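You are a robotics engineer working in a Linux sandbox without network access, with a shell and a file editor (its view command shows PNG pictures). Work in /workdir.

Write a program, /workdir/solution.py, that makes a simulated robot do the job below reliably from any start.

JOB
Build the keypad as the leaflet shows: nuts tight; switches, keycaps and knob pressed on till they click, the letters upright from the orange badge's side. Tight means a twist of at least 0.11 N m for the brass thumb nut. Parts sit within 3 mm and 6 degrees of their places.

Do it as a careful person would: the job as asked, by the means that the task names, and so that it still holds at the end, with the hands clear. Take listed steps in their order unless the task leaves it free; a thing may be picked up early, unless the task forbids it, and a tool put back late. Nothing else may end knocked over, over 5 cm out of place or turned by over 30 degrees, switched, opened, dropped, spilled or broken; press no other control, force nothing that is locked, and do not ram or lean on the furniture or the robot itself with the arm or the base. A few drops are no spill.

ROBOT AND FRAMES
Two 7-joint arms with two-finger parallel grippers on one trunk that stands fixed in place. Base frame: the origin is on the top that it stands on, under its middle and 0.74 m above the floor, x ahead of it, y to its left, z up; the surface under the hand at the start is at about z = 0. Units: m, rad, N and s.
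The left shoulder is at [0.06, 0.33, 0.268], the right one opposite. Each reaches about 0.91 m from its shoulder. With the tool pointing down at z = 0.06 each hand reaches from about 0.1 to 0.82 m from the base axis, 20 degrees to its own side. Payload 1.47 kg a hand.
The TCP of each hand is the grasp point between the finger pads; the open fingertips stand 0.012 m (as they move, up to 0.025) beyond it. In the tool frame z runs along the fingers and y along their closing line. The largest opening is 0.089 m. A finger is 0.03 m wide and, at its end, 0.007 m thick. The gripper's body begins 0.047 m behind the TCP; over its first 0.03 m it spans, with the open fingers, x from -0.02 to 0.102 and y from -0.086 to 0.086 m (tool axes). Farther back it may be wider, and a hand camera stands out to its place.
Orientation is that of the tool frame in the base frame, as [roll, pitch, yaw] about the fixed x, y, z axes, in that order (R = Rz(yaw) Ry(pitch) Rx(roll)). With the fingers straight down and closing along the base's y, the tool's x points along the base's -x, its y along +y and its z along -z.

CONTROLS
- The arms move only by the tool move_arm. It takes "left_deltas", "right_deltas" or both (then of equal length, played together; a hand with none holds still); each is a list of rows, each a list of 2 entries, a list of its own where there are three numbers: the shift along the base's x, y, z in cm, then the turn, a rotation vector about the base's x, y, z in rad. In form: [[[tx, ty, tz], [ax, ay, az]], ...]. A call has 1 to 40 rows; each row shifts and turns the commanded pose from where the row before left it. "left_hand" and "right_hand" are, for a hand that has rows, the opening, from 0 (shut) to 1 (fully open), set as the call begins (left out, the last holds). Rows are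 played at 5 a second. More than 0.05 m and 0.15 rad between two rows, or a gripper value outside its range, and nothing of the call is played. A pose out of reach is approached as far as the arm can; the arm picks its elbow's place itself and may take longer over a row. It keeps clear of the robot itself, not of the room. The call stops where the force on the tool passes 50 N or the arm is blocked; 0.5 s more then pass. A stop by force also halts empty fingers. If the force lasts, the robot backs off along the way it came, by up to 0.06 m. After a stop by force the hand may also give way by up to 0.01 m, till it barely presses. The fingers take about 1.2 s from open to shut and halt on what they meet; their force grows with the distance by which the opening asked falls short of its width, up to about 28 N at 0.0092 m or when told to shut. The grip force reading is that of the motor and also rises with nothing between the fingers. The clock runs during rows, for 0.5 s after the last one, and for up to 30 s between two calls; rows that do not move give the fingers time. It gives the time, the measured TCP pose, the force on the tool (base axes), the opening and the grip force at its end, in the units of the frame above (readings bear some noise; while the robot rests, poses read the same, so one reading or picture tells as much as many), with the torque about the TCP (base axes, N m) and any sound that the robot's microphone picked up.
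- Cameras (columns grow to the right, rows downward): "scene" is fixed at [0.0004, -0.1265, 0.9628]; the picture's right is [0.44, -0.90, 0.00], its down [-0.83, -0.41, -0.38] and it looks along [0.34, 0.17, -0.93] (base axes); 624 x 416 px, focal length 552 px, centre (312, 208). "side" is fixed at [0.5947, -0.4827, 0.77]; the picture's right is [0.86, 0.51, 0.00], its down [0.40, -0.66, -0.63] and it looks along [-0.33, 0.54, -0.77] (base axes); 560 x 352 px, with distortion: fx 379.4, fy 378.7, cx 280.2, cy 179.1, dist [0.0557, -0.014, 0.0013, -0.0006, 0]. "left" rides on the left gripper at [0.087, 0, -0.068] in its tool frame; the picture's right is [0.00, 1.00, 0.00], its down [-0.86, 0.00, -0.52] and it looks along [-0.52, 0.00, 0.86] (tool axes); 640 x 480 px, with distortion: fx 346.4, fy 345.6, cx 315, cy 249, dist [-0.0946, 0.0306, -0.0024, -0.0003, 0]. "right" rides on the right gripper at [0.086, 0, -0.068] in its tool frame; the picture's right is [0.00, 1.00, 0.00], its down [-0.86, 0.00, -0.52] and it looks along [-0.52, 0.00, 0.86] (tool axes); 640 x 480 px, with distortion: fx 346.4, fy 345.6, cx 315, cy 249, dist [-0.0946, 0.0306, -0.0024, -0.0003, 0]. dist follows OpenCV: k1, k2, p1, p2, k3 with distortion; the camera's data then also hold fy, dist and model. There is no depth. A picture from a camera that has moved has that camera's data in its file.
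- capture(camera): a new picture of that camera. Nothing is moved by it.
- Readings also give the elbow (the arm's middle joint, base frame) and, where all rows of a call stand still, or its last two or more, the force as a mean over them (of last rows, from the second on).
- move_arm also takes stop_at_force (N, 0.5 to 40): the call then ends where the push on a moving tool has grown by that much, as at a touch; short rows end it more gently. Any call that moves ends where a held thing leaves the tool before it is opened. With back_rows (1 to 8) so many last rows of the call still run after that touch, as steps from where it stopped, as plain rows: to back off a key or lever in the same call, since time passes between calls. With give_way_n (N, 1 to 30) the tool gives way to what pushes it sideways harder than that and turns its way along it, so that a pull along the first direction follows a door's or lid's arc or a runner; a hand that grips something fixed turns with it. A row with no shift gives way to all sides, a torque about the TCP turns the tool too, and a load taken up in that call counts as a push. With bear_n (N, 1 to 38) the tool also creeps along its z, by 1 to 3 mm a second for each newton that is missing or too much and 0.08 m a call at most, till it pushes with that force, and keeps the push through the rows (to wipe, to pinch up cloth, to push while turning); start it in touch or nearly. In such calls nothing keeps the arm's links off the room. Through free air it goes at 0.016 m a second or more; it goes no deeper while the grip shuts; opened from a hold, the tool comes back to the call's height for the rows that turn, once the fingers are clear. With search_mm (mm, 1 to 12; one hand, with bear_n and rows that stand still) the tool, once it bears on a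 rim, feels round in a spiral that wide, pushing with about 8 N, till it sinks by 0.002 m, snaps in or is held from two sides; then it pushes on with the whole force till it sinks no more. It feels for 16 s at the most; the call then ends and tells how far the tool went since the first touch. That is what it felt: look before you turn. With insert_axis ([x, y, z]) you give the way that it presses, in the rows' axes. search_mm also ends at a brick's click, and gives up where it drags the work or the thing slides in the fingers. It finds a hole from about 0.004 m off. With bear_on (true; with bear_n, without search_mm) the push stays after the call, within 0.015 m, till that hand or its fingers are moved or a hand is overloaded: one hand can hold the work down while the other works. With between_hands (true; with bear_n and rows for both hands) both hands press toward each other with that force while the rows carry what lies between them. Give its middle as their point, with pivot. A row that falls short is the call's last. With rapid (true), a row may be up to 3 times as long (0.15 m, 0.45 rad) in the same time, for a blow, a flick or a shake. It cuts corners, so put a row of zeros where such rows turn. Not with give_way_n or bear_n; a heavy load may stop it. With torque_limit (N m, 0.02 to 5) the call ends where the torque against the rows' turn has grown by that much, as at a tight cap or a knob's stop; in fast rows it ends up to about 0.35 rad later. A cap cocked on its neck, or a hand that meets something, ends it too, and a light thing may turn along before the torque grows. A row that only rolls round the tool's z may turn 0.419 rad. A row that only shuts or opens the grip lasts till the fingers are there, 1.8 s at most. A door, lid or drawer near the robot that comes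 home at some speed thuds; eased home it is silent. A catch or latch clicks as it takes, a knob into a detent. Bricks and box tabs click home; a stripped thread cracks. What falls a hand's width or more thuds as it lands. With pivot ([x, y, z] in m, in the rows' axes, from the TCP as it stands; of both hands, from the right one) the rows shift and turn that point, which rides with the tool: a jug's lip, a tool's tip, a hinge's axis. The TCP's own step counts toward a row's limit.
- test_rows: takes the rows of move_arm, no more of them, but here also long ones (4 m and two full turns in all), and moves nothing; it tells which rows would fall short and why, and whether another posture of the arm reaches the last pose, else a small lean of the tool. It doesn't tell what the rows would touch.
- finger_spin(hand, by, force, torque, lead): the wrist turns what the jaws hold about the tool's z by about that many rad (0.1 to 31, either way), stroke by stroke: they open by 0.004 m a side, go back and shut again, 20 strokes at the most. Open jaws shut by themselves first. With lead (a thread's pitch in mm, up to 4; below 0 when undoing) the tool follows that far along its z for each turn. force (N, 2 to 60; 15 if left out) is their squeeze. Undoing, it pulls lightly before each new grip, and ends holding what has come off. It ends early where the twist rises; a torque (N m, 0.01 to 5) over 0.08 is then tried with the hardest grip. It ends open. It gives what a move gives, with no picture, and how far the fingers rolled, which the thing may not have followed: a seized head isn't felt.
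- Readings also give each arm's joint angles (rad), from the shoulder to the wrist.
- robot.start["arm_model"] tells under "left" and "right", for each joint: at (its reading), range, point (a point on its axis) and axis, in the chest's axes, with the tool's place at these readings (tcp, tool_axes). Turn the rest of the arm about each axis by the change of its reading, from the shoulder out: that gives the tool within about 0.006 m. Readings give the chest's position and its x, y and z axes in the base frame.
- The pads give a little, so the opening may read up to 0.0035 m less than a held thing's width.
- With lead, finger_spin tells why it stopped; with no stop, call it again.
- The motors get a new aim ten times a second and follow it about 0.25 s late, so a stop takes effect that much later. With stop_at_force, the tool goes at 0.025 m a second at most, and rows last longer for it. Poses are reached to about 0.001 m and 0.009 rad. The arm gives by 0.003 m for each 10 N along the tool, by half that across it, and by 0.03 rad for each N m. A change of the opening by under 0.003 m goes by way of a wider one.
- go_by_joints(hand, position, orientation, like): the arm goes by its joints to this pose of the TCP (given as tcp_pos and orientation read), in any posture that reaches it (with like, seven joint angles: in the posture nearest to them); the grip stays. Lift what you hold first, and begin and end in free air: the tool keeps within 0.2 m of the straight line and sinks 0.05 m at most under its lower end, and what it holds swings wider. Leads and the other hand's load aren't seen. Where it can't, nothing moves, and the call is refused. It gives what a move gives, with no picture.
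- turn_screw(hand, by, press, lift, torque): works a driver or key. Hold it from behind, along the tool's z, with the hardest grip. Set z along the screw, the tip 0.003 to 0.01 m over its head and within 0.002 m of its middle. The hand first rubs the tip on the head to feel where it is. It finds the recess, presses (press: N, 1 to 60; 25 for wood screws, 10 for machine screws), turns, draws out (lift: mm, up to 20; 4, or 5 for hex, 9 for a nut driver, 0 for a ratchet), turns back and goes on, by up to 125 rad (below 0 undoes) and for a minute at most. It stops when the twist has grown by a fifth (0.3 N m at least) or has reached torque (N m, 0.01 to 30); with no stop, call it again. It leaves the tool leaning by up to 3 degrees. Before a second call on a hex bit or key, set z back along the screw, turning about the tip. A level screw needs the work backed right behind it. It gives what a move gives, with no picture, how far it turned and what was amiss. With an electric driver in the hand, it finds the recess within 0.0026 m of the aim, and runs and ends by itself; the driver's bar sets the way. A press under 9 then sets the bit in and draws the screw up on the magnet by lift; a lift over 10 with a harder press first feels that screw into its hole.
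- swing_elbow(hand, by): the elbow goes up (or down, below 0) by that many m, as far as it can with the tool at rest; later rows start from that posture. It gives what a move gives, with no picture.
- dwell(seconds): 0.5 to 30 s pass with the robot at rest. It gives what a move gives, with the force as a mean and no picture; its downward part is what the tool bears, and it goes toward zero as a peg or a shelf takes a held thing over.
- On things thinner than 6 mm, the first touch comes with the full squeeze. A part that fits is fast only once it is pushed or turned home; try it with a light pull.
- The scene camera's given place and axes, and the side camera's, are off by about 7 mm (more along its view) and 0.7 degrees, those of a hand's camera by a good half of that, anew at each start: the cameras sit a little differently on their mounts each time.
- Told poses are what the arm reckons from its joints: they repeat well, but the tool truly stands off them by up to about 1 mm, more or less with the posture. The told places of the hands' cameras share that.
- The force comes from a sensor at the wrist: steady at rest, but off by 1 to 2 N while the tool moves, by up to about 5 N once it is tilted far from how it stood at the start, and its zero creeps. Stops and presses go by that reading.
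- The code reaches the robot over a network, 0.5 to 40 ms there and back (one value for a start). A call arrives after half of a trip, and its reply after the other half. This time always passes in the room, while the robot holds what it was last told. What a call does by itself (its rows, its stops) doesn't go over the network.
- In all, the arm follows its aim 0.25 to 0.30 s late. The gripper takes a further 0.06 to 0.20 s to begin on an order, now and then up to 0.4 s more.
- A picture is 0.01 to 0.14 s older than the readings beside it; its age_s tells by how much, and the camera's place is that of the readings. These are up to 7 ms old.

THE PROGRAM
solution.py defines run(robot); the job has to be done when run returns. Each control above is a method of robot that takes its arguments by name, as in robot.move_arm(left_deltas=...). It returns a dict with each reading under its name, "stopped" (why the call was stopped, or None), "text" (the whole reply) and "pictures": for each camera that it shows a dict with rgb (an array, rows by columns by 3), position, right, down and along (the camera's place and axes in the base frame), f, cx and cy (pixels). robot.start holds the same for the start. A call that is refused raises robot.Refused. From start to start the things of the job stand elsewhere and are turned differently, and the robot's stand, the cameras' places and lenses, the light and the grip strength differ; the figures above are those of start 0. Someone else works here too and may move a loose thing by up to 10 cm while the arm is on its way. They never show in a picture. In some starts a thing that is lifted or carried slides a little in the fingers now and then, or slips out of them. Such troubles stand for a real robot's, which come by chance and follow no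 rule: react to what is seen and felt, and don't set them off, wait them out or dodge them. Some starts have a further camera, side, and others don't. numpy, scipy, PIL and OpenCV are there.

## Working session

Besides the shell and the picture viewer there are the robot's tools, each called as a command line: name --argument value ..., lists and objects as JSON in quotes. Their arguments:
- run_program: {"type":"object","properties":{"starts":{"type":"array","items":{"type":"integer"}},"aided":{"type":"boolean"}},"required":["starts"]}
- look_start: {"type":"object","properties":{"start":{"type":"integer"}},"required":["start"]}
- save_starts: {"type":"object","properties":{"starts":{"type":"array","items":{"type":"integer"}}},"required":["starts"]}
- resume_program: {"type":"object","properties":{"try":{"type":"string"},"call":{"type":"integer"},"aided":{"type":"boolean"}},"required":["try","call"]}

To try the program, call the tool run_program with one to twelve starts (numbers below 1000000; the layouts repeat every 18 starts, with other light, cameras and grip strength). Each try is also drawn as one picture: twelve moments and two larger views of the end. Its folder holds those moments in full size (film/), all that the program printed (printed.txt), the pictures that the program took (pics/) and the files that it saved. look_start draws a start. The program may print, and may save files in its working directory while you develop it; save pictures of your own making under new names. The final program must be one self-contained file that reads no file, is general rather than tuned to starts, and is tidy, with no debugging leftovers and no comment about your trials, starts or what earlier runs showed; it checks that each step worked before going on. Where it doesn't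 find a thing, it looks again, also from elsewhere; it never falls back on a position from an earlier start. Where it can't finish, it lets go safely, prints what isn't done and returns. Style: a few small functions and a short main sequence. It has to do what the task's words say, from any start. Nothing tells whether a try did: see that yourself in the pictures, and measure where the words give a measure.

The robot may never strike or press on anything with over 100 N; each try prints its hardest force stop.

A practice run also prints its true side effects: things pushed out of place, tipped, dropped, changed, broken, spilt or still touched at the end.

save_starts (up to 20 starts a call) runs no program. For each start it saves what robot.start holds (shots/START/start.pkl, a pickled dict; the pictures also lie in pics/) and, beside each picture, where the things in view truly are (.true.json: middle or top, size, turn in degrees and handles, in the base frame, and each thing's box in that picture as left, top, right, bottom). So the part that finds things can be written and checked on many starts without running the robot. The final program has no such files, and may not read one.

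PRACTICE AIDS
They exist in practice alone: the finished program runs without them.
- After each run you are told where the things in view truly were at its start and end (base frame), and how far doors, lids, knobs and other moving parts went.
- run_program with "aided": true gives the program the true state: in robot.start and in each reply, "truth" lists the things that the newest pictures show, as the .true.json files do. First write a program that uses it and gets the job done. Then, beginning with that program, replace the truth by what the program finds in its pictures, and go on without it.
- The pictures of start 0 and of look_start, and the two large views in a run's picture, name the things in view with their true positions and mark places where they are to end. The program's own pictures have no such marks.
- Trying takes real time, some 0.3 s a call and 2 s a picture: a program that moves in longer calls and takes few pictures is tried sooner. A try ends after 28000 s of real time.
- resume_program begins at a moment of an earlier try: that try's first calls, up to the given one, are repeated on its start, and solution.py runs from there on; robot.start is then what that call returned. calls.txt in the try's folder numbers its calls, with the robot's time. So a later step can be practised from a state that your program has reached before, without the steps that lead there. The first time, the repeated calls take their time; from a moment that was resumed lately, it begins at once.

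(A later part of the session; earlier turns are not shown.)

```bash
cd /workdir; cat dev/p6_grasp.py; cat tmp/k1.py; cat tmp/k2.py
```

```text
# ------------------------------------------------------------------ choosing grasps

# The grasps from which a part can go straight to its seat, the best first: the width between the pads, the place
# along the part, and how far above its underside the fingertips end. And how many ways round it fits.
SPREAD = (0, -12, 12, -25, 25)
GRIPS = {
    'base': [(51.4, x, 2) for x in SPREAD],
    'foam': [(42, x, tips) for tips in (-1.5, 0.3) for x in SPREAD],
    'circuit': [(42, x, -2) for x in SPREAD] + [(12, SHAFT[0] + x, 2.2) for x in (0, -6, 6)],
    'plate': [(42, x, 0.5) for x in SPREAD],
    'nut': [(17.7, 0, 3.5)],
    'switch': [(14.5, x, 5.4) for x in (0, -3.5, 3.5)],
    **{colour: [(18.2, x, 2) for x in (0, -4, 4)] for colour in CAPS},
    'knob': [(20, 0, 5)],
}
SYMMETRY = {'nut': 12, 'switch': 4, 'knob': 12}
LEANS = np.arange(-35, 56, 5) * DEG

# The middle of the work, and the least reach for spinning a nut: any nearer, the elbow swings out to the wall.
MIDDLE, SPINNING = [0.3, 0], 0.26


def spins(kind):
    return about(Z, turns(SYMMETRY.get(kind, 1)))


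def upright_holds(kind):
    """The kind's listed grasps as poses of the part in the tool frame, with widths and costs."""
    width, x, tips = np.repeat(GRIPS[kind], 2, axis=0).T * MM
    tools = pose(np.c_[x, 0 * x, tips + tip_reach(width)]) @ DOWN @ about(Z, np.arange(len(x)) * np.pi)
    return inv(tools), width, np.arange(len(x)) // 2 * 0.1


def edge_holds(strip):
    """The same for grasps anywhere along a strip. If it lies rolled, the hand may roll less, about its lower edge."""
    thickness, roll = 2 * strip.shape.solids[0].half[2], np.arcsin(strip.pose[2, 1])
    x, turn, depth, way = grid(np.arange(-84, 85, 14) * MM, np.arange(0, abs(roll) + 4 * DEG, 6 * DEG),
                               np.array([4.5, 3.2]) * MM, turns(2)).T
    low, width = -1 if roll > 0 else 1, 42 * MM * np.cos(turn) + thickness * np.sin(turn)
    edge = pose([0, low * 21 * MM, thickness]) @ about(X, low * turn)
    tools = edge @ pose(np.c_[x, -low * width / 2, tip_reach(width) - depth]) @ DOWN @ about(Z, way)
    return inv(tools), width, np.abs(x) / (50 * MM) + 2 * turn + 6 * MM / depth


def leaning_holds(part):
    """All the grasps for a long part, also with the hand leaning on a corner of its fingertips."""
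    lists = [upright_holds(part.kind)] + ([edge_holds(part)] if part.kind in STRIPS else [])
    holds, widths, costs = map(np.concatenate, zip(*lists))
    lean = np.array([0, -15, 15, -25, 25, 35])[:, None] * DEG
    tips = along(Z, tip_reach(widths) - 3 * MM)
    holds = along(X, -13.3 * MM * np.sign(lean)) @ tips @ about(Y, -lean) @ inv(tips) @ holds
    return holds.reshape(-1, 4, 4), np.tile(widths, len(lean)), (costs + 3 * np.abs(lean)).ravel()


def release_height(hold, width):
    """How far above its seat a part is let go, so that the fingertips stay above what it is laid on."""
    return np.maximum(tip_reach(width) - hold[..., 2, 3] + 0.5 * MM, 0)


def seating_grasps(hands, part, seat):
    """Tool poses that take the part so that it can go to the seat, with holds, widths, openings and each hand's costs."""
    holds, widths, costs = upright_holds(part.kind)
    ways = spins(part.kind)[:, None] @ inv(holds)
    holds, widths = np.tile(holds, (len(ways), 1, 1)), np.tile(widths, len(ways))
    at_seat = along(Z, release_height(holds, widths)) @ seat @ ways.reshape(-1, 4, 4)
    costs = [costs + hand.crowding(at_seat, widths, widths + PLAY, gone=[part]).reshape(len(ways), -1).min(0)
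             + (np.inf if part.kind == 'nut' and hand.reach(seat) < SPINNING else 0) for hand in hands]
    return part.pose @ ways.reshape(-1, 4, 4), holds, widths, widths + PLAY, np.tile(costs, len(ways))


def landings(shape, holds, width):
    """For each hold and each lean of the hand: the cost of setting the part down so, and the TCP's height then."""
    ups = hand_pose([0, 0, 0], 0, LEANS)[:, 2, :3]
    corners = apply(holds, shape.hull.corners)
    part = np.stack([(corners @ up).min(-1) for up in ups], -1)
    fingers = (np.array([(x, 0, tip_reach(width) - 3 * MM) for x in (-13.3 * MM, 13.3 * MM)]) @ ups.T).min(0) - 4 * MM
    heights = -np.minimum(part, fingers)
    tilts = np.arccos(np.clip(holds[..., :3, 2] @ ups.T, -1, 1))
    return tilts / (25 * DEG) + ((part + heights) / (5 * MM)) ** 2 + 0.3 * np.abs(LEANS), heights


def shifting_grasps(hands, part, wide):
    """Tool poses that take the part, however it lies, so that it can be set down as upright as may be.
    Wide open fingers need more room, but may go nearer to the robot's columns."""
    if part.kind in LONG:
        holds, widths, costs = leaning_holds(part)
        return part.pose @ inv(holds), holds, widths, np.maximum(widths + PLAY, wide * OPEN), [costs] * len(hands)
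    shape, width, sides = part.shape, GRIPS[part.kind][0][0] * MM, SYMMETRY.get(part.kind, 4)
    skews = np.array([0, -15, 15, -30, 30] if sides == 4 else [0]) * DEG
    side, skew, lean, shift, depth = grid(turns(sides), skews, LEANS[::2], np.array([0, -5, 5, -10, 10, -14, 14]) * MM,
                                          np.arange(-5, 6, 2.5) * MM).T
    lying = part.pose @ pose(shape.middle) @ about(Z, side)
    across = lying[:, :3, 1]
    tools = hand_pose(part.centre, np.arctan2(-across[:, 0], across[:, 1]) + skew, lean)
    swing = np.cross(across, tools[:, :3, 1])  # how the part turns as the fingers shut on it
    tools = tools @ pose(np.c_[shift, 0 * shift, depth - tip_reach(width)])
    holds = inv(tools) @ pose(part.centre, swing) @ pose(-part.centre) @ lying @ pose(-shape.middle)
    cheek = np.vstack(list(shape.speckles(600).values()))[:, :3]
    cheek = apply(holds, cheek[cheek[:, 1] > shape.half[1] - 0.7 * MM])
    covered = np.mean((np.abs(cheek[..., 0]) < 14 * MM) & (cheek[..., 2] < tip_reach(width) - 1 * MM), 1)
    tips = apply(tools, np.array([(x, 0, tip_reach(width) - 3 * MM) for x in (-13.3 * MM, 13.3 * MM)]))[..., 2].min(1) - 3 * MM
    good = (covered > 0.06) & (norm(swing, axis=1) < 0.6) & (tips > apply(part.pose, shape.hull.corners)[:, 2].min())
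    tools, holds, swing = tools[good], holds[good], norm(swing[good], axis=1)
    costs = 0.3 / covered[good] + 3 * swing + 0.3 * np.abs(lean[good]) + landings(shape, holds, width)[0].min(1)
    return tools, holds, np.full(len(tools), width), np.maximum(width * (1 + 0.7 * swing) + PLAY, wide * OPEN), [costs] * len(hands)


def shoves(room, strip):
    """Poses of the shut hand behind an end of the strip, the strokes that push it along from there, and their costs."""
    way, y, sink, yaw, length = grid([-1, 1], np.arange(-18, 19, 6) * MM, [0, 8 * MM], turns(4), [60 * MM, 85 * MM]).T
    ahead = np.outer(way, level(strip.pose)[:3, 0])
    ends, strokes = apply(strip.pose, np.c_[-98 * MM * way, y, 0 * y]), ahead * length[:, None]
    tips = ends - 22 * MM * ahead
    ground = np.maximum(room.ground(tips), room.ground(tips + strokes))
    tips[:, 2] = np.maximum(ends[:, 2] - sink, ground) + 0.5 * MM
    spare = np.min([room.leeway(strip.centre + strokes + lead * ahead, room.but(strip)) for lead in (60 * MM, 85 * MM)], 0)
    costs = np.maximum(40 * MM - spare, 0) / (15 * MM) + 5 * norm((strip.centre + strokes)[:, :2] - MIDDLE, axis=1)
    costs += np.where(ground < ends[:, 2] + 2 * MM, 30 * np.abs(y) + (tips[:, 2] - ground) / (10 * MM), np.inf)
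    return hand_pose(tips + tip_reach(0) * Z, np.arctan2(ahead[:, 1], ahead[:, 0]) + yaw), strokes, costs


def building_site(room):
    """A flat place for the base near the middle, with as few parts in its way as may be."""
    spots = grid(np.arange(0.24, 0.345, 0.01), np.arange(-0.1, 0.105, 0.01), [0])
    spots[:, 2] = room.ground(spots)
    sites = [Thing('site', pose(spot, np.pi / 2 * Z)) for spot in spots]
    spare = room.leeway(spots[:, None] + np.outer(np.linspace(-80, 80, 33), Y) * MM, room.but(*room.all(*KIT))).min(1)
    costs = [len(room.litter(site)) for site in sites] + 99 * (spare < 45 * MM) + 10 * norm(spots[:, :2] - MIDDLE, axis=1)
    return sites[costs.argmin()]


def resting_places(hand, sites):
    """Tool poses that set the load down on flat and empty ground, but not on these sites, with their costs."""
    shape, room = hand.load.shape, hand.room
    costs, heights = landings(shape, hand.hold, hand.width)
    spots = grid(np.arange(0.17, 0.44, 0.01), np.arange(-0.33, 0.335, 0.01), [0])
    spots[:, 2] = room.ground(spots)
    leans = np.argsort(costs)[:3 if hand.load.kind in SMALL else 1]
    tools = hand_pose(np.outer(heights[leans], Z), turns(12)[:, None], LEANS[leans])
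    tools[..., :2, 3] = -apply(tools @ hand.hold, shape.middle)[..., :2]
    spine = apply(tools @ hand.hold, shape.middle + np.outer(np.linspace(-1, 1, 7), X) * (shape.half[0] - 0.6 * shape.half[1]))
    spine = spots[:, None, None, None] + spine
    spare = room.leeway(spine, [*room.things, *sites]).min(-1) - shape.half[1]
    away = norm(spine[..., :2] - MIDDLE, axis=-1).max(-1)
    costs = costs[leans] + np.maximum(35 * MM - spare, 0) / (15 * MM) + (30 if hand.load.kind == 'base' else 5) * away
    good = np.nonzero((spare > 6 * MM) & (spine[..., 0].min(-1) > 0.16))
    return pose(spots[good[0]]) @ tools[good[1:]], costs[good]
exec(open('/workdir/tmp/y2.py').read().split("if __name__")[0])
import pickle
start=pickle.load(open('/workdir/shots/1009/start.pkl','rb'))
L=read_log('041_start181'); l=[l for l in L if len(l['fitted'])==7][0]; room=room_of(l)
print([(t.kind,(t.centre*1e3).round()) for t in room.all('base','board','leaflet')])
class R: pass
r=R(); r.start=start
H=Hand(r,'right',room); Lh=Hand(r,'left',room); H.other=Lh; Lh.other=H
goal=np.array([1.295, 0.625, 0.03, 2.386, -0.124, -0.829, -0.002])
Q=H.arm.solve(H.rests)[0]
own=hand_balls(0.089)
for q0 in Q[[0,2,4,6]]:
    print('from',q0.round(2))
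    for s in np.linspace(0.3,1,11):
        q=(q0+(goal-q0)*s)[None]; T=H.arm.place(q)[0]; pts=apply(T,own[:,:3]); B=balls(pts,own[:,3])
        out={t.kind:int(1e3*room.clearance(B,room.but(t),within=0.1)[0]) for t in room.all('stand','columns','leaflet','base')}
        arm={t.kind:int(1e3*room.clearance(H.arm.balls(q),room.but(t),within=0.1)[0]) for t in room.all('stand','leaflet')}
        print(f'  {s:.2f}',(T[0,:3,3]*1e3).round(),T[0,:3,2].round(2).tolist(),out,arm)
exec(open('/workdir/dev/lab.py').read())
import pickle, glob, re
start=pickle.load(open('/workdir/shots/1009/start.pkl','rb'))
A={s[0]:Arm(start,s) for s in ('left','right')}
rows=[]; ref=0
for d in sorted(glob.glob('/workdir/runs/04[1]*')+glob.glob('/workdir/runs/039*')):
    last={}; times={int(l.split()[0]):float(l.split()[1]) for l in open(d+'/calls.txt')}
    prev_t=None
    for l in open(d+'/out.txt'):
        if 'REFUSED' in l: ref+=1; print(d[-8:],l[:200].strip()); continue
        m=re.match(r'\s+#(\d+) (\w\w) (\w) .* q (\[.*?\]) t (\d+)',l)
        if not m: continue
        q=np.array(eval(m[4])); h=m[3]; n=int(m[1])
        if m[2]=='go' and h in last:
            Q=np.linspace(last[h],q,25); P=A[h].place(Q)[0][:,:3,3]
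            dev=from_line(P,P[0],P[-1]+1e-6).max(); sink=min(P[0,2],P[-1,2])-P[:,2].min()
            rows.append((dev,sink,np.abs(q-last[h]).max(),times.get(n,0)-times.get(n-1,0),P[:,0].max(),np.abs(q-last[h])[:6].max(),np.linalg.norm(np.diff(P,axis=0),axis=1).sum()))
        last[h]=q
R=np.array(rows); print(len(R),ref)
for lo,hi in ((0,.05),(.05,.1),(.1,.15),(.15,.2),(.2,.25),(.25,1)):
    s=R[(R[:,0]>=lo)&(R[:,0]<hi)]; print(lo,hi,len(s), 'xmax',s[:,4].max().round(3) if len(s) else '', 'sink',s[:,1].max().round(3) if len(s) else '')
np.set_printoptions(precision=2)
print(R[np.argsort(-R[:,0])[:25]])
print(np.histogram(R[:,4],[0,.35,.4,.45,.48,.5,.52,.55,.6]))
rows=[]
for d in sorted(glob.glob('/workdir/runs/04[1]*')):
    last={}; times={int(l.split()[0]):(float(l.split()[1]),l.split()[-1]) for l in open(d+'/calls.txt')}; ref=0; prev=None
    for l in open(d+'/out.txt'):
        if 'REFUSED' in l: ref+=1; continue
        m=re.match(r'\s+#(\d+) (\w\w) (\w) .* q (\[.*?\]) t (\d+)',l)
        if not m: continue
        q=np.array(eval(m[4])); h=m[3]; n=int(m[1])-ref
        if m[2]=='go' and h in last and n-1 in times and n in times and times[n][1]=='go_by_joints':
            Q=np.linspace(last[h],q,25); P=A[h].place(Q)[0][:,:3,3]
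            dev=from_line(P,P[0],P[-1]+1e-6).max(); dq=np.abs(q-last[h])
            rows.append((dev,times[n][0]-times[n-1][0],dq.max(),dq.argmax(),np.linalg.norm(np.diff(P,axis=0),axis=1).sum(),P[0,2],P[-1,2],int(d[-3:]),n))
        last[h]=q
R=np.array(rows); print(len(R))
for lo in np.arange(0,6,0.5):
    s=R[(R[:,2]>=lo)&(R[:,2]<lo+.5)&(R[:,0]<.19)]
    if len(s): print(lo,len(s),np.percentile(s[:,1]-s[:,2]*1.1,[0,10,50,90,99,100]).round(2))
res=R[:,1]-1.1*R[:,2]
np.set_printoptions(precision=2,suppress=True)
print('far',np.sort(res[R[:,0]>.2]))
print(np.c_[res,R][np.argsort(-res)[:15]])
```

```bash
cd /workdir; cat dev/p7_job.py
```

```text
# ------------------------------------------------------------------ fastening; 'gap' is the part's height over its seat

PITCH = 0.8 * MM  # of the studs' thread


def lay_on(hand, gap):
    """Lowers a strip over the studs, and rubs it lightly on their tips if it meets them. Tells whether it went down."""
    low = release_height(hand.hold, hand.width)
    hand.advance(gap() - low, force=3, step=2 * MM)
    if gap() > low + 3.5 * MM:
        phase, size = np.linspace(0, 8 * np.pi, 32), np.sqrt(1 - np.linspace(-1, 1, 32) ** 2)[:, None]
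        rub = pose(2 * MM * size * np.c_[np.cos(phase), np.sin(phase), 0 * phase], DEG * size * np.outer(np.sin(0.7 * phase), Z))
        hand.line(*hand.aim @ hand.hold @ rub @ inv(hand.hold), bear_n=3)
        hand.advance(gap() - low, force=3, step=2 * MM)
    return gap() < low + 3.5 * MM


def tighten(hand):
    """Turns the nut on with the hardest grip. Tells whether it stands up to the twist."""
    hand.line(hand.aim @ about(Z, min(2.1 + hand.sign * hand.read('joint angles')[6], 0)))  # back from the wrist's limit
    zero, twists = hand.read('ft_torque')[2], [0]
    hand.grip(0)
    while len(twists) < 7 and max(twists) < 0.16:
        hand.line(hand.aim @ about(Z, 0.1))
        twists.append(hand.read('ft_torque')[2] - zero)
    return max(twists) > 0.125


def screw_on(hand, gap):
    """Spins a nut down its stud and tightens it. Tells whether it is tight."""
    hand.advance(gap() + 1 * MM, force=4)
    thread = gap()
    if thread > 8 * MM:
        return False
    for _ in range(6):
        hand.call(hand.robot.finger_spin, hand=hand.side, by=25, force=15, torque=0.15, lead=PITCH / MM)
        thread, resists = thread - hand.reply['fingers rolled'] * PITCH / (2 * np.pi), 'twist' in hand.stopped
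        hand.advance(gap() - max(thread, 0), force=4)  # the open fingers keep level with the nut
        if resists and thread < 2.5 * MM and tighten(hand):
            return True
    hand.release()
    raise Trouble('the nut did not come tight')


def press_on(hand, gap):
    """Presses a switch, a keycap or the knob on. Tells whether it clicked home."""
    if not hand.clicked:
        hand.advance(gap() + 4 * MM, force=7)
    if not hand.clicked:
        hand.line(*[hand.aim] * 3, bear_n=12, search_mm=3)
    if not hand.clicked or hand.load.kind != 'switch':  # a hard push may spring a switch that has clicked
        hand.advance(8 * MM, force=15, step=0.5 * MM)
    if not hand.clicked:
        hand.advance(-3 * MM, force=5, step=0.5 * MM)  # it may click as the push comes off
    hand.clicked &= gap() < 2.5 * MM
    return hand.clicked


# ------------------------------------------------------------------ the job

# The leaflet's steps: the part, its place on the base, and the height of its underside over the base's.
STEPS = ([('foam', (0, 0), 11.7), ('circuit', (0, 0), 14.7), ('plate', (0, 0), 16.3)] + [('nut', at, 21.3) for at in STUDS]
         + [('switch', at, 16.9) for at in KEYS] + [(cap, at, 29.3) for cap, at in zip(CAPS, KEYS)] + [('knob', SHAFT, 25.3)])

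# Where the left hand stands to look over the table (x, y, yaw); the right hand mirrors it.
LOOKOUTS = [(0.3, 0.09, 0), (0.3, 0.3, 20 * DEG), (0.28, 0.36, np.pi), (0.23, 0.1, np.pi)]

# How far a fit may stray from what is known: of a thing that lies still, of one that may slide in the fingers,
# and of a strip that is laid on the studs.
LYING = [2 * MM, 2 * MM, 0.15 * MM, 0.003, 0.003, 0.05]
HELD = [0.15 * MM, 1 * MM, 2 * MM, 0.01, 0.02, 0.02]
LAID = [0.5 * MM, 0.5 * MM, 2 * MM, 0.02, 0.03, 0.03]


def apart(shape, A, B):
    """How far two poses of a part are apart along its length, as a vector for each end."""
    ends = shape.middle + np.outer([-1, 1], X) * (shape.half[0] - shape.half[1])
    return apply(A, ends) - apply(B, ends)


class Bench:
    """The two hands at work, and what they know of the room."""

    def __init__(self, robot):
        self.robot, self.room, self.random = robot, Room(), np.random.default_rng(0)
        self.hands = left, right = [Hand(robot, side, self.room) for side in ('left', 'right')]
        left.other, right.other = right, left
        self.checked, self.setbacks = False, 0

    def noise(self, count):
        """Random costs that grow with the setbacks, so that what went wrong is tried in another way."""
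        return self.random.random(count) * 0.3 * min(self.setbacks, 5)

    def survey(self):
        """Looks over the whole table, each time from slightly other places after a setback."""
        views = []
        for hand in sorted(self.hands, key=lambda hand: hand.parked):
            for x, y, yaw in LOOKOUTS:
                shift = (self.noise(2) - self.noise(2)) * 0.04
                turn = np.array([0, -1, 1, -2, 2]) * 15 * DEG
                hand.go(hand_pose([x + shift[0], (y + shift[1]) * hand.sign, 0.27], yaw * hand.sign + turn), np.abs(turn) + self.noise(5))
                if hand.mount is MOUNT:
                    hand.calibrate()
                views.append(hand.look())
        map_table(views, self.room)
        self.room.surveyed, self.checked = True, False

    def look_at(self, point, distance, shun):
        """A close picture of the point, if possible from another side than the eyes to be shunned."""
        yaw, lean, ray, extra = grid(turns(12), np.array([0, -20, 20, 35]) * DEG, np.array([28, 42]) * DEG, [0, 0.015, 0.04, 0.1]).T
        sight = np.c_[-np.sin(ray), 0 * ray, np.cos(ray)] * (distance + extra)[:, None]
        poses = hand_pose(point, yaw, lean) @ pose(-sight - MOUNT[:3, 3])
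        eyes = apply(poses, MOUNT[:3, 3])
        rays = unit(eyes - point)
        costs = 12 * extra + np.abs(lean) + 3 * np.abs(np.arccos(rays[:, 2]) - 28 * DEG) + 9 * self.room.hidden(eyes, point)
        costs += self.noise(len(poses)) + sum(4 * np.maximum(0.8 - norm(rays - unit(eye - point), axis=1), 0) for eye in shun)
        options = [(cost, i, hand) for hand in self.hands for cost, i in hand.choices(poses, costs + 0.4 * hand.parked)]
        for _, i, hand in sorted(options, key=lambda option: option[0]):
            if hand.travel(poses[i]):
                return hand.look()
        raise Trouble('no hand finds a way to look there')

    def inspect(self, part):
        """Finds exactly how the part and its small neighbours lie, from two close pictures."""
        views = []
        for _ in range(2):
            views.append(self.look_at(part.centre, 0.2 if part.kind in LONG else 0.13, [view.eye for view in views]))
        near = [other for other in self.room.all(*SMALL) if other is not part and norm(other.centre - part.centre) < 50 * MM]
        for thing in [part, *near]:
            for view in views:
                view.explain(self.room.but(thing))
            blockers = [other for other in self.room.all(*LONG) if other is not thing]
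            T, share = locate(views, thing, blockers)
            if thing.kind in STRIPS and share < 0.7:  # one that lies askew needs a second round
                T, share = locate(views, Thing(thing.kind, T), blockers)
            thing.sure = share > 0.5
            if thing.sure:
                thing.pose = T
            elif thing is part:
                self.room.mistakes.append(Thing(part.kind, part.pose))
                self.room.surveyed = False
                raise Trouble(f'the {part.kind} is not where it was seen')

    def follow(self, hand, part):
        """Looks whether the part still lies as it did, and gives the slight motion that corrects its pose."""
        blockers = [other for other in self.room.all(*LONG) if other is not part]
        slack = np.r_[np.abs(part.pose[:3, :3].T) @ LYING[:3], LYING[3:]]
        T, share = fit_edges([hand.look()], part.shape, part.pose, slack, blockers)
        if share < 0.35 or norm(apart(part.shape, T, part.pose), axis=1).max() > 3 * MM:
            raise Trouble(f'the {part.kind} no longer lies as it did')
        motion, part.pose = T @ inv(part.pose), T
        return motion

    def grasp(self, part, grasps):
        """Shuts a hand on the part with the best of the grasps. Gives that hand, or None if none can be done."""
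        tools, holds, widths, openings, costs = grasps
        hidden = sum(self.room.hidden(apply(T, MOUNT[:3, 3]), part.centre) for T in (tools, hover(tools)))
        shared, options = self.noise(len(tools)) + 3 * hidden, []
        for hand, own in zip(self.hands, costs):
            options += [(cost, i, hand) for cost, i in hand.options(tools, widths, openings, own + shared + 0.4 * hand.parked, part)]
        for _, i, hand in sorted(options, key=lambda option: option[0]):
            if hand.travel(hover(tools[i])):
                self.close_on(hand, part, tools[i], holds[i], widths[i], openings[i])
                return hand
        return None

    def close_on(self, hand, part, T, hold, width, opening):
        """Takes hold of the part from the hover pose, watching it all the way."""
        T = self.follow(hand, part) @ T
        hand.shunned.append(hover(T))
        hand.line(backed(T), step=6 * MM, opening=opening)
        hand.advance(20 * MM, force=4, step=4 * MM)
        if norm(hand.tool[:3, 3] - T[:3, 3]) > 2.5 * MM:
            raise Trouble(f'the fingers do not get down to the {part.kind}')
        T = self.follow(hand, part) @ T
        hand.hold = along(X, apply(inv(hand.tool), T[:3, 3])[0]) @ along(Z, apply(inv(hand.tool), T[:3, 3])[2]) @ hold
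        squeeze, hand.clicked = (3 if part.kind == 'foam' else 12) * MM, False
        hand.grip(width - squeeze)
        if not -4 * MM < hand.width - width < 2 * MM:
            hand.grip(opening)
            raise Trouble(f'the fingers did not get hold of the {part.kind}')
        hand.load, hand.empty_width = part, (hand.width + width - squeeze) / 2
        self.room.things.remove(part)

    def set_down(self, hand, *sites):
        """Sets the load down where there is room. If it touches down too soon, the table needs another look."""
        tools, costs = resting_places(hand, sites)
        T = tools[hand.approach(tools, costs + self.noise(len(tools)))]
        hand.line(backed(T))
        hand.advance(22 * MM, force=3, step=2 * MM)
        self.room.surveyed &= hand.tool[2, 3] < T[2, 3] + 7 * MM
        hand.release()

    def seize(self, part):
        """Takes hold of the part in any way. Gives the hand, or None."""
        return self.grasp(part, shifting_grasps(self.hands, part, False)) or self.grasp(part, shifting_grasps(self.hands, part, True))

    def shove(self, strip):
        """Pushes a strip along, so that an end comes clear of what it lies against. Tells whether that could be done."""
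        tools, strokes, costs = shoves(self.room, strip)
        options = []
        for hand in self.hands:
            way = sum(hand.crowding(pose(share * strokes) @ tools, 0.0, MM, gone=[strip]) for share in (0.33, 0.67, 1)) / 3
            options += [(cost, i, hand) for cost, i in hand.options(tools, 0.0, MM, costs + way + self.noise(len(tools)))]
        for _, i, hand in sorted(options, key=lambda option: option[0]):
            if hand.travel(hover(tools[i])):
                self.follow(hand, strip)
                hand.grip(0)
                hand.line(backed(tools[i]), tools[i], step=4 * MM, stop_at_force=4)
                if hand.tool[2, 3] < tools[i, 2, 3] + 2 * MM:
                    start, end = hand.aim, pose(strokes[i]) @ hand.aim
                    any(hand.line(end, step=3 * MM, stop_at_force=force) for force in (8, 12, 16))
                    hand.line(along(unit(strokes[i]), -3 * MM) @ hand.aim)
                    strip.pose = pose(0.9 * (hand.aim - start)[:3, 3]) @ strip.pose
                hand.withdraw()
                self.room.surveyed = False
                return True
        return False

    def shift(self, part, *sites):
        """Moves the part to a free spot, more upright; or else a neighbour that keeps the fingers from it."""
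        stubborn = part.kind in STRIPS and self.setbacks % 5 == 4
        hand = not stubborn and self.seize(part)
        if not hand and part.kind in STRIPS and self.shove(part):
            raise Trouble(f'the {part.kind} had to be pushed clear')
        gaps = {other: part.shape.hull.distance(apply(inv(part.pose), [other.centre]), 1)[0]
                for other in self.room.all(*KIT) if other is not part and other.kind != 'base'}
        for other in sorted(gaps, key=lambda other: gaps[other] + 0.02 * self.noise(1)[0]):
            if not hand and gaps[other] < 45 * MM:
                self.inspect(other)
                hand = self.seize(other)
        if not hand:
            raise Trouble(f'the {part.kind} cannot be taken hold of')
        hand.withdraw()
        self.set_down(hand, *sites)

    def workable(self):
        """Whether the base lies firm and well out on the table, and a hand can turn all round over each stud."""
        base, hold, loose = self.room.keypad.pose, upright_holds('nut')[0][0], self.room.all(*STRIPS, *SMALL)
        feet = apply(base, grid([-70, 70], [-20, 20], [0]) * MM)
        if (np.abs(feet[:, 2] - self.room.ground(feet)) > 3.5 * MM).any() or feet[:, 0].min() < 0.18:
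            return False
        height = 45 if 'switch' in self.room.fitted else 30
        rounds = [base @ pose(np.r_[at, height] * MM) @ spins('nut') @ inv(hold) for at in STUDS]
        return all(any(np.isfinite(hand.crowding(tools, 19 * MM, 26 * MM, gone=loose)).sum() > 10
                       for hand in self.hands if hand.reach(tools[0]) > SPINNING) for tools in rounds)

    def move_base(self):
        """Takes one step toward a better place for the base: clears a part from there, or else moves the base."""
        site = building_site(self.room)
        for part in self.room.litter(site)[:1]:
            self.inspect(part)
            return self.shift(part, site)
        return self.shift(self.room.keypad)

    def get_ready(self):
        """Empties the hands, and makes sure of where things are and that the base lies well."""
        for hand in self.hands:
            if not hand.parked and hand.margins(hand.read('joint angles')[None]).min() < 0:
                hand.withdraw()
            if hand.load:
                self.set_down(hand)
            if hand.width < OPEN - 5 * MM:
                hand.grip(OPEN)
        if not self.room.surveyed or not self.room.all('base'):
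            self.survey()
        if not self.checked:
            keypad = self.room.keypad
            if keypad.sure and any(part.kind in STRIPS for part in self.room.litter(keypad)):
                return True  # it does not show well till that strip is gone
            self.inspect(keypad)
            self.checked = self.workable()
            if not self.checked:
                self.move_base()
        return self.checked

    def sight_keypad(self, views):
        """Corrects the keypad's pose, which may have crept a little, from pictures that show a stretch of it."""
        keypad = self.room.keypad
        fits = [(*fit_edges(views, keypad.shape, keypad.pose @ along(X, shift), LYING, radii=(9, 6, 4, 3, 2, 2)), shift)
                for shift in np.array([0, -4, 4]) * MM]
        T, share, _ = max(fits, key=lambda fit: fit[1] - 5 * abs(fit[2]))
        if share < 0.4 or norm(apart(keypad.shape, T, keypad.pose), axis=1).max() > 6 * MM:
            raise Trouble('the base no longer lies as it did')
        keypad.pose = T

    def bring(self, hand, seat):
        """Carries the load to just over its seat, by sight of both."""
        part, keypad = hand.load, self.room.keypad
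        seats = along(Z, release_height(hand.hold, hand.width)) @ seat @ spins(part.kind)
        seat = seats[hand.approach(keypad.pose @ seats @ inv(hand.hold), self.noise(len(seats)))]
        views, above = [], hand.aim
        for aside in (-50 * MM, 50 * MM) if part.kind in STRIPS else (0,):
            if aside:
                hand.line(along(keypad.pose[:3, 1], aside) @ above)
            view = hand.look()
            held, share = fit_edges([view], part.shape, hand.tool @ hand.hold, HELD, radii=(9, 6, 4, 3, 2, 2))
            view.fingers.append(Thing(part.kind, held))
            views.append(view)
        slip = inv(hand.tool @ hand.hold) @ held
        if share > 0.35:
            hand.hold = hand.hold @ slip
        if share <= 0.35 or norm(slip[:3, 3]) > 3 * MM or tilt(slip) > 4 * DEG:
            raise Trouble(f'the {part.kind} has slipped in the fingers')
        self.sight_keypad(views)
        hand.line(hover(keypad.pose @ seat @ inv(hand.hold)))
        hand.settle(keypad.pose @ seat @ along(Z, (18 if part.kind in STRIPS else 10) * MM) @ inv(hand.hold), part.shape.half[0])

    def fasten(self, hand, seat):
        """Brings the load to its seat, makes it fast there and lets go."""
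        part, keypad = hand.load, self.room.keypad

        def place():
            return (inv(keypad.pose @ seat) @ hand.tool @ hand.hold)[:3, 3]
        method = lay_on if part.kind in STRIPS else screw_on if part.kind == 'nut' else press_on
        for attempt in range(3):
            if attempt or part.kind in STRIPS or norm(place()[:2]) > (5 if part.kind == 'nut' else 2) * MM:
                hand.withdraw()
                self.bring(hand, seat)
            if method(hand, lambda: place()[2]):
                hand.release()
                if method is press_on and not hand.clicked:
                    raise Trouble(f'the {part.kind} came loose again')
                return
        raise Trouble(f'the {part.kind} does not go into its place')

    def seated(self, strip, seat):
        """Whether the strip lies down on the studs; the base may have crept a little since it was seen."""
        return (np.abs(apart(strip.shape, strip.pose, self.room.keypad.pose @ seat)) < np.array([6, 6, 2.5]) * MM).all()

    def confirm(self, hand, strip, seat):
        """Looks whether the strip lies in its place."""
        keypad = self.room.keypad
        hand.grip(OPEN)
        strip.pose, share = fit_edges([hand.look()], strip.shape, keypad.pose @ seat, LAID, [keypad])
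        if share < 0.7 or not self.seated(strip, seat):
            raise Trouble(f'the {strip.kind} does not seem to sit in its place')

    def work_on(self, kind, seat):
        """Fits a part of this kind, or first moves what has to be moved for that. Tells whether it is fitted."""
        keypad, parts = self.room.keypad, self.room.all(kind)
        if not parts:
            self.room.surveyed = False
            raise Trouble(f'no {kind} is to be seen')
        part = min(self.room.litter(keypad) or parts, key=lambda part: 0.1 * self.noise(1)[0] + (part.kind == kind)
                   + norm(part.centre - apply(keypad.pose, seat[:3, 3])))
        self.inspect(part)
        if not (part.kind == kind and kind in STRIPS and self.seated(part, seat)):
            fit = part.kind == kind and (kind in STRIPS or tilt(part.pose) < 8 * DEG)
            hand = fit and self.grasp(part, seating_grasps(self.hands, part, keypad.pose @ seat))
            if not hand:
                self.shift(part)
                return False
            try:
                self.fasten(hand, seat)
            except Trouble:
                if hand.load or not hand.clicked:  # else it clicked home as it left the fingers
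                    raise
            if kind in STRIPS:
                self.confirm(hand, part, seat)
        keypad.shape = keypad.shape.joined(part.shape, seat)
        self.room.things = self.room.but(part)
        self.room.fitted.append(kind)
        self.checked &= kind != 'nut'
        return True

    def install(self, kind, seat):
        """Keeps at one step of the leaflet till it is done."""
        self.setbacks = 0
        for hand in self.hands:
            hand.shunned.clear()
        for _ in range(20):
            try:
                if self.get_ready() and self.work_on(kind, seat):
                    return
            except (Trouble, self.robot.Refused) as trouble:
                print(f'Trying again: {trouble}.')
                self.setbacks, self.checked = self.setbacks + 1, False
                self.room.surveyed &= self.setbacks % 3 > 0
        raise Trouble(f'the {kind} could not be fitted')

    def stand_clear(self):
        """Lets go of anything still held, on what lies under it, and parks the hands."""
        for hand in sorted(self.hands, key=lambda hand: hand.parked):
            if hand.load:
                hand.line(along(Z, -hand.aim[2, 3]) @ hand.aim, step=5 * MM, stop_at_force=3)
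                hand.release()
            try:
                hand.park()
            except Trouble:
                hand.parked = True


def run(robot):
    bench = Bench(robot)
    bench.stand_clear()
    try:
        for kind, at, height in STEPS:
            bench.install(kind, pose(np.r_[at, height] * MM))
        print('The keypad is built.')
    except Trouble as trouble:
        print(f'Stopped: {trouble}. Not done:', ', '.join(step[0] for step in STEPS[len(bench.room.fitted):]))
    bench.stand_clear()
```

```bash
cd /workdir; cat dev/edit.py; echo ------; sed -n 1,60p tmp/y2.py; echo ------; cat dev/lab.py; echo -----; cat dev/spy.py; ls runs | tail -30
```

```text
def sub(path, old, new):
    s = open(path).read(); assert s.count(old) == 1, (path, s.count(old), old); open(path, 'w').write(s.replace(old, new))
def cut(path, start, end, new):
    s = open(path).read(); assert s.count(start) == 1, (start, s.count(start)); i = s.index(start); j = s.index(end, i) if end else len(s); open(path, 'w').write(s[:i] + new + s[j:])
p1, p2, p3, p4, p5, p6, p7 = ['/workdir/dev/' + n + '.py' for n in 'p1_geometry p2_view p3_room p4_find p5_arm p6_grasp p7_job'.split()]
------
exec(open('/workdir/dev/lab.py').read())
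import itertools
def keypad_shape(fitted):
    STEPS=[x for x in globals()["STEPS"] if x[0]!="nut" or "nut" in fitted]
    s=SHAPES['base']
    for (k,at,h) in STEPS[:len(fitted)]: s=s.joined(SHAPES[k],pose(np.r_[at,h]*MM))
    return s
def room_of(l):
    room=Room(); room.fitted=list(l['fitted']); room.things=[Thing(k,T,keypad_shape(l['fitted']) if k=='base' else None) for k,T in l['things'] if k!='cloth']; return room
if __name__=='__main__':
  for r in sys.argv[1:]:
    L=read_log(r); n=0
    for tag,g in itertools.groupby(L,key=lambda l:l['tag']):
        S=list(g)
        if tag!='survey' or len(S)<8 or n>3: continue
        n+=1; V=[view_of(l) for l in S]; t=time.time(); room=room_of(S[0]); [setattr(b,"sure",n>1) for b in room.all("base")]; map_table(V,room)
        TT=[t for l in S for t in l['truth'] if t['name'] in KIND]; out=''
        for p in room.all(*KIT):
            c=[t for t in TT if KIND[t['name']]==p.kind]; u=min(c,key=lambda t:norm(t['centre']-p.centre)) if c else None
            e=norm((p.centre-u["centre"])[:2])*1e3 if u else 99
            if e>5 and p.kind!="knob": out+=f' {p.kind} e{e:.0f} {(p.centre*1e3).round().tolist()};'
        print(r,'fitted',len(room.fitted),'t',round(time.time()-t,1),len(room.all('cloth')),len(room.all(*KIT))+len(room.fitted),out)
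        if 0:
            site=building_site(room); print('    site',site.centre*1e3,[p.kind for p in room.litter(site)], 'litter',[p.kind for p in room.litter(room.keypad)])
------
exec(open('/workdir/dev/load.py').read())
KIND={'keypad base':'base','foam strip':'foam','keypad circuit board':'circuit','switch plate':'plate','brass thumb nut':'nut','key switch':'switch','volume knob':'knob',**{c+' keycap':c for c in CAPS}}
def true_pose(t): return pose([*t['centre'][:2],t['foot_top_z'][0]],t['yaw']*DEG*Z)
def board_of(L):
    f=[t for l in L for t in (l['truth'] or []) if 'foam' in t['name']][0]['centre']
    return pose([f[0]-0.09,f[1]-0.07,0],-90*DEG*Z)
RUNS=[f'018_start{s}' for s in (19,21,25,26,29,30,34,35)]
-----


import os, pickle, sys, time, traceback
LIMIT = 4000
np.set_printoptions(precision=1, suppress=True, linewidth=200)
KIND={'keypad base':'base','foam strip':'foam','keypad circuit board':'circuit','switch plate':'plate','brass thumb nut':'nut','key switch':'switch','volume knob':'knob',**{c+' keycap':c for c in CAPS}}
def ps(T): return f'{T[:3,3]*1e3} yaw {np.degrees(np.arctan2(T[1,0],T[0,0])):.1f} tilt {tilt(T)/DEG:.1f}'
class Spy:
    def __init__(s, robot):
        s.r, s.start, s.Refused, s.n, s.truth, s.t0 = robot, robot.start, robot.Refused, 0, [], time.time()
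        sys.stdout = open('out.txt', 'w', buffering=1); s.file = open('log.pkl', 'wb'); s.pics = 0
    def __getattr__(s, name):
        def call(**kw):
            s.n += 1
            if time.time() - s.t0 > LIMIT or os.path.exists('/workdir/stop') or os.path.exists('stop'): raise SystemError('dev stop')
            h = kw.get('hand') or kw.get('camera') or ('left' if 'left_deltas' in kw else 'right')
            brief = ' '.join(f'{k[-5:]}={round(v, 3) if isinstance(v, float) else v}' for k, v in kw.items() if k not in ('hand', 'camera', 'position', 'orientation', 'like') and 'deltas' not in k)
            try: r = getattr(s.r, name)(**kw)
            except s.Refused as e:
                print(f'    #{s.n} {name} {h[0]} REFUSED', np.array(kw.get('position', [0]))*1e3, np.array(kw.get('like',[0])).round(2).tolist(), str(e)[:150]); raise
            if r.get('truth'): s.truth = r['truth']
            if name == 'capture': s.last_pic = r['pictures'][h]; return r
            extra = [l[:110] for l in r['text'].split('\n') if not l.startswith(('left_', 'right_', 'chest', 'time', 'stopped', 'left joints', 'right joints'))]
            T = pose(r[h + '_tcp_pos'], Rotation.from_euler('xyz', r[h + '_orientation']).as_rotvec())
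            print(f'    #{s.n} {name[:2]} {h[0]} {T[:3,3]*1e3} y{np.degrees(np.arctan2(T[1,1],T[0,1]))-90:.0f} l{np.degrees(np.arcsin(T[2,0])):.0f} {brief} F{np.array(r[h+"_force"])} Tz {r[h+"_ft_torque"][2]} w {r[h+"_width"]*1e3:.1f}',
                  f'q {np.array(r[h+"_joint angles"]).round(2).tolist()} t {r["time_s"]:.0f}/{time.time()-s.t0:.0f}/{time.process_time():.0f}', (r['stopped'] or '')[:75], extra or '')
            return r
        return call
SPY = {}
def versus(kind, shape, T):
    c = apply(T, SHAPES[kind].middle); C = [t for t in SPY['r'].truth if KIND.get(t['name']) == kind]
    if not C: return ''
    t = min(C, key=lambda t: norm(t['centre'] - c))
    dy = (np.degrees(np.arctan2(T[1, 0], T[0, 0])) - t['yaw'] + 180) % 360 - 180
    dy = 0 if kind in ('nut', 'knob') else (dy + 45) % 90 - 45 if kind == 'switch' else dy
    return f'ERR {(c - t["centre"]) * 1e3} dy {dy:.1f} true tilt {t["tilt"]}'
def kind_of(shape): return next((k for k, v in SHAPES.items() if v is shape), 'base')
_look = Hand.look
def look(self):
    v = _look(self); s = self.robot; p = dict(s.last_pic); p['rgb'] = cv2.imencode('.png', p['rgb'])[1]; s.pics += 1; v.number = s.pics - 1
    pickle.dump(dict(pic=p, cam=self.side, tool=self.tool, mount=self.mount, cast=self.cast, width=self.width, truth=s.truth, call=s.n, tag=sys._getframe(1).f_code.co_name,
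                     things=[(t.kind, t.pose) for t in self.room.things], fitted=list(self.room.fitted), load=self.load and (self.load.kind, self.hold)), s.file); s.file.flush()
    return v
Hand.look = look
_fit = fit_edges
def fit_edges(views, shape, T0, *a, **k):
    T, share = _fit(views, shape, T0, *a, **k); who = sys._getframe(1).f_code.co_name
    if who in ('follow', 'bring', 'confirm'):
        d = inv(T0) @ T
        print(f'  {who} {kind_of(shape)} pic {views[-1].number} share {share:.2f} moved {d[:3,3]*1e3} {np.degrees(turn_between(np.eye(4), d))}', versus(kind_of(shape), shape, T))
    return T, share
_locate = locate
def locate(views, part, *a):
    T, share = _locate(views, part, *a)
    if sys._getframe(1).f_code.co_name == 'inspect':
        print(f'  inspect {part.kind} pic {views[-1].number} share {share:.2f} col {colour_score(views, part.shape, T[None], 250)[0]:.2f} {ps(T)}', versus(part.kind, part.shape, T))
    return T, share
def announce(cls, name, tell):
    f = getattr(cls, name)
    def g(self, *a, **k):
        print(tell(self, *a)); return f(self, *a, **k)
    setattr(cls, name, g)
announce(Bench, 'install', lambda b, kind, seat: f'== STEP {kind} call {SPY["r"].n} t {time.time()-SPY["r"].t0:.0f}')
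announce(Bench, 'shift', lambda b, part, *a: f' SHIFT {part.kind} {ps(part.pose)}')
announce(Bench, 'shove', lambda b, part: f' SHOVE {part.kind} {ps(inv(b.room.keypad.pose) @ part.pose)}')
announce(Bench, 'close_on', lambda b, hand, part, T, hold, w, o: f' GRASP {part.kind} {hand.side} hold {hold[:3,3]*1e3} w {w*1e3:.0f}')
_map = map_table
def map_table(views, room):
    _map(views, room); print(' SURVEY', ' '.join(f'{p.kind}({p.centre[0]*1e3:.0f},{p.centre[1]*1e3:.0f})' for p in room.all(*KIT)))
def watch(f):
    def g(hand, gap):
        g0 = gap(); ok = f(hand, gap); print(f' FASTEN {f.__name__} gap {g0*1e3:.1f} -> {gap()*1e3:.1f} {ok}'); return ok
    return g
lay_on, press_on, screw_on = watch(lay_on), watch(press_on), watch(screw_on)
_run = run
def run(robot):
    SPY['r'] = Spy(robot)
    try: _run(SPY['r'])
    except Exception: traceback.print_exc(file=sys.stdout)
    import resource; print('END calls', SPY['r'].n, 't', round(time.time() - SPY['r'].t0), 'cpu', round(time.process_time()), 'MB', resource.getrusage(0).ru_maxrss // 1024)
039_start171
039_start172
039_start177
039_start178
040_start177
041_start181
041_start184
041_start185
041_start186
041_start188
041_start190
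041_start191
041_start193
041_start194
041_start195
041_start196
041_start197
042_start198
042_start199
042_start200
042_start201
042_start203
042_start205
042_start207
042_start208
042_start209
042_start210
042_start211
042_start215
043_start199
```

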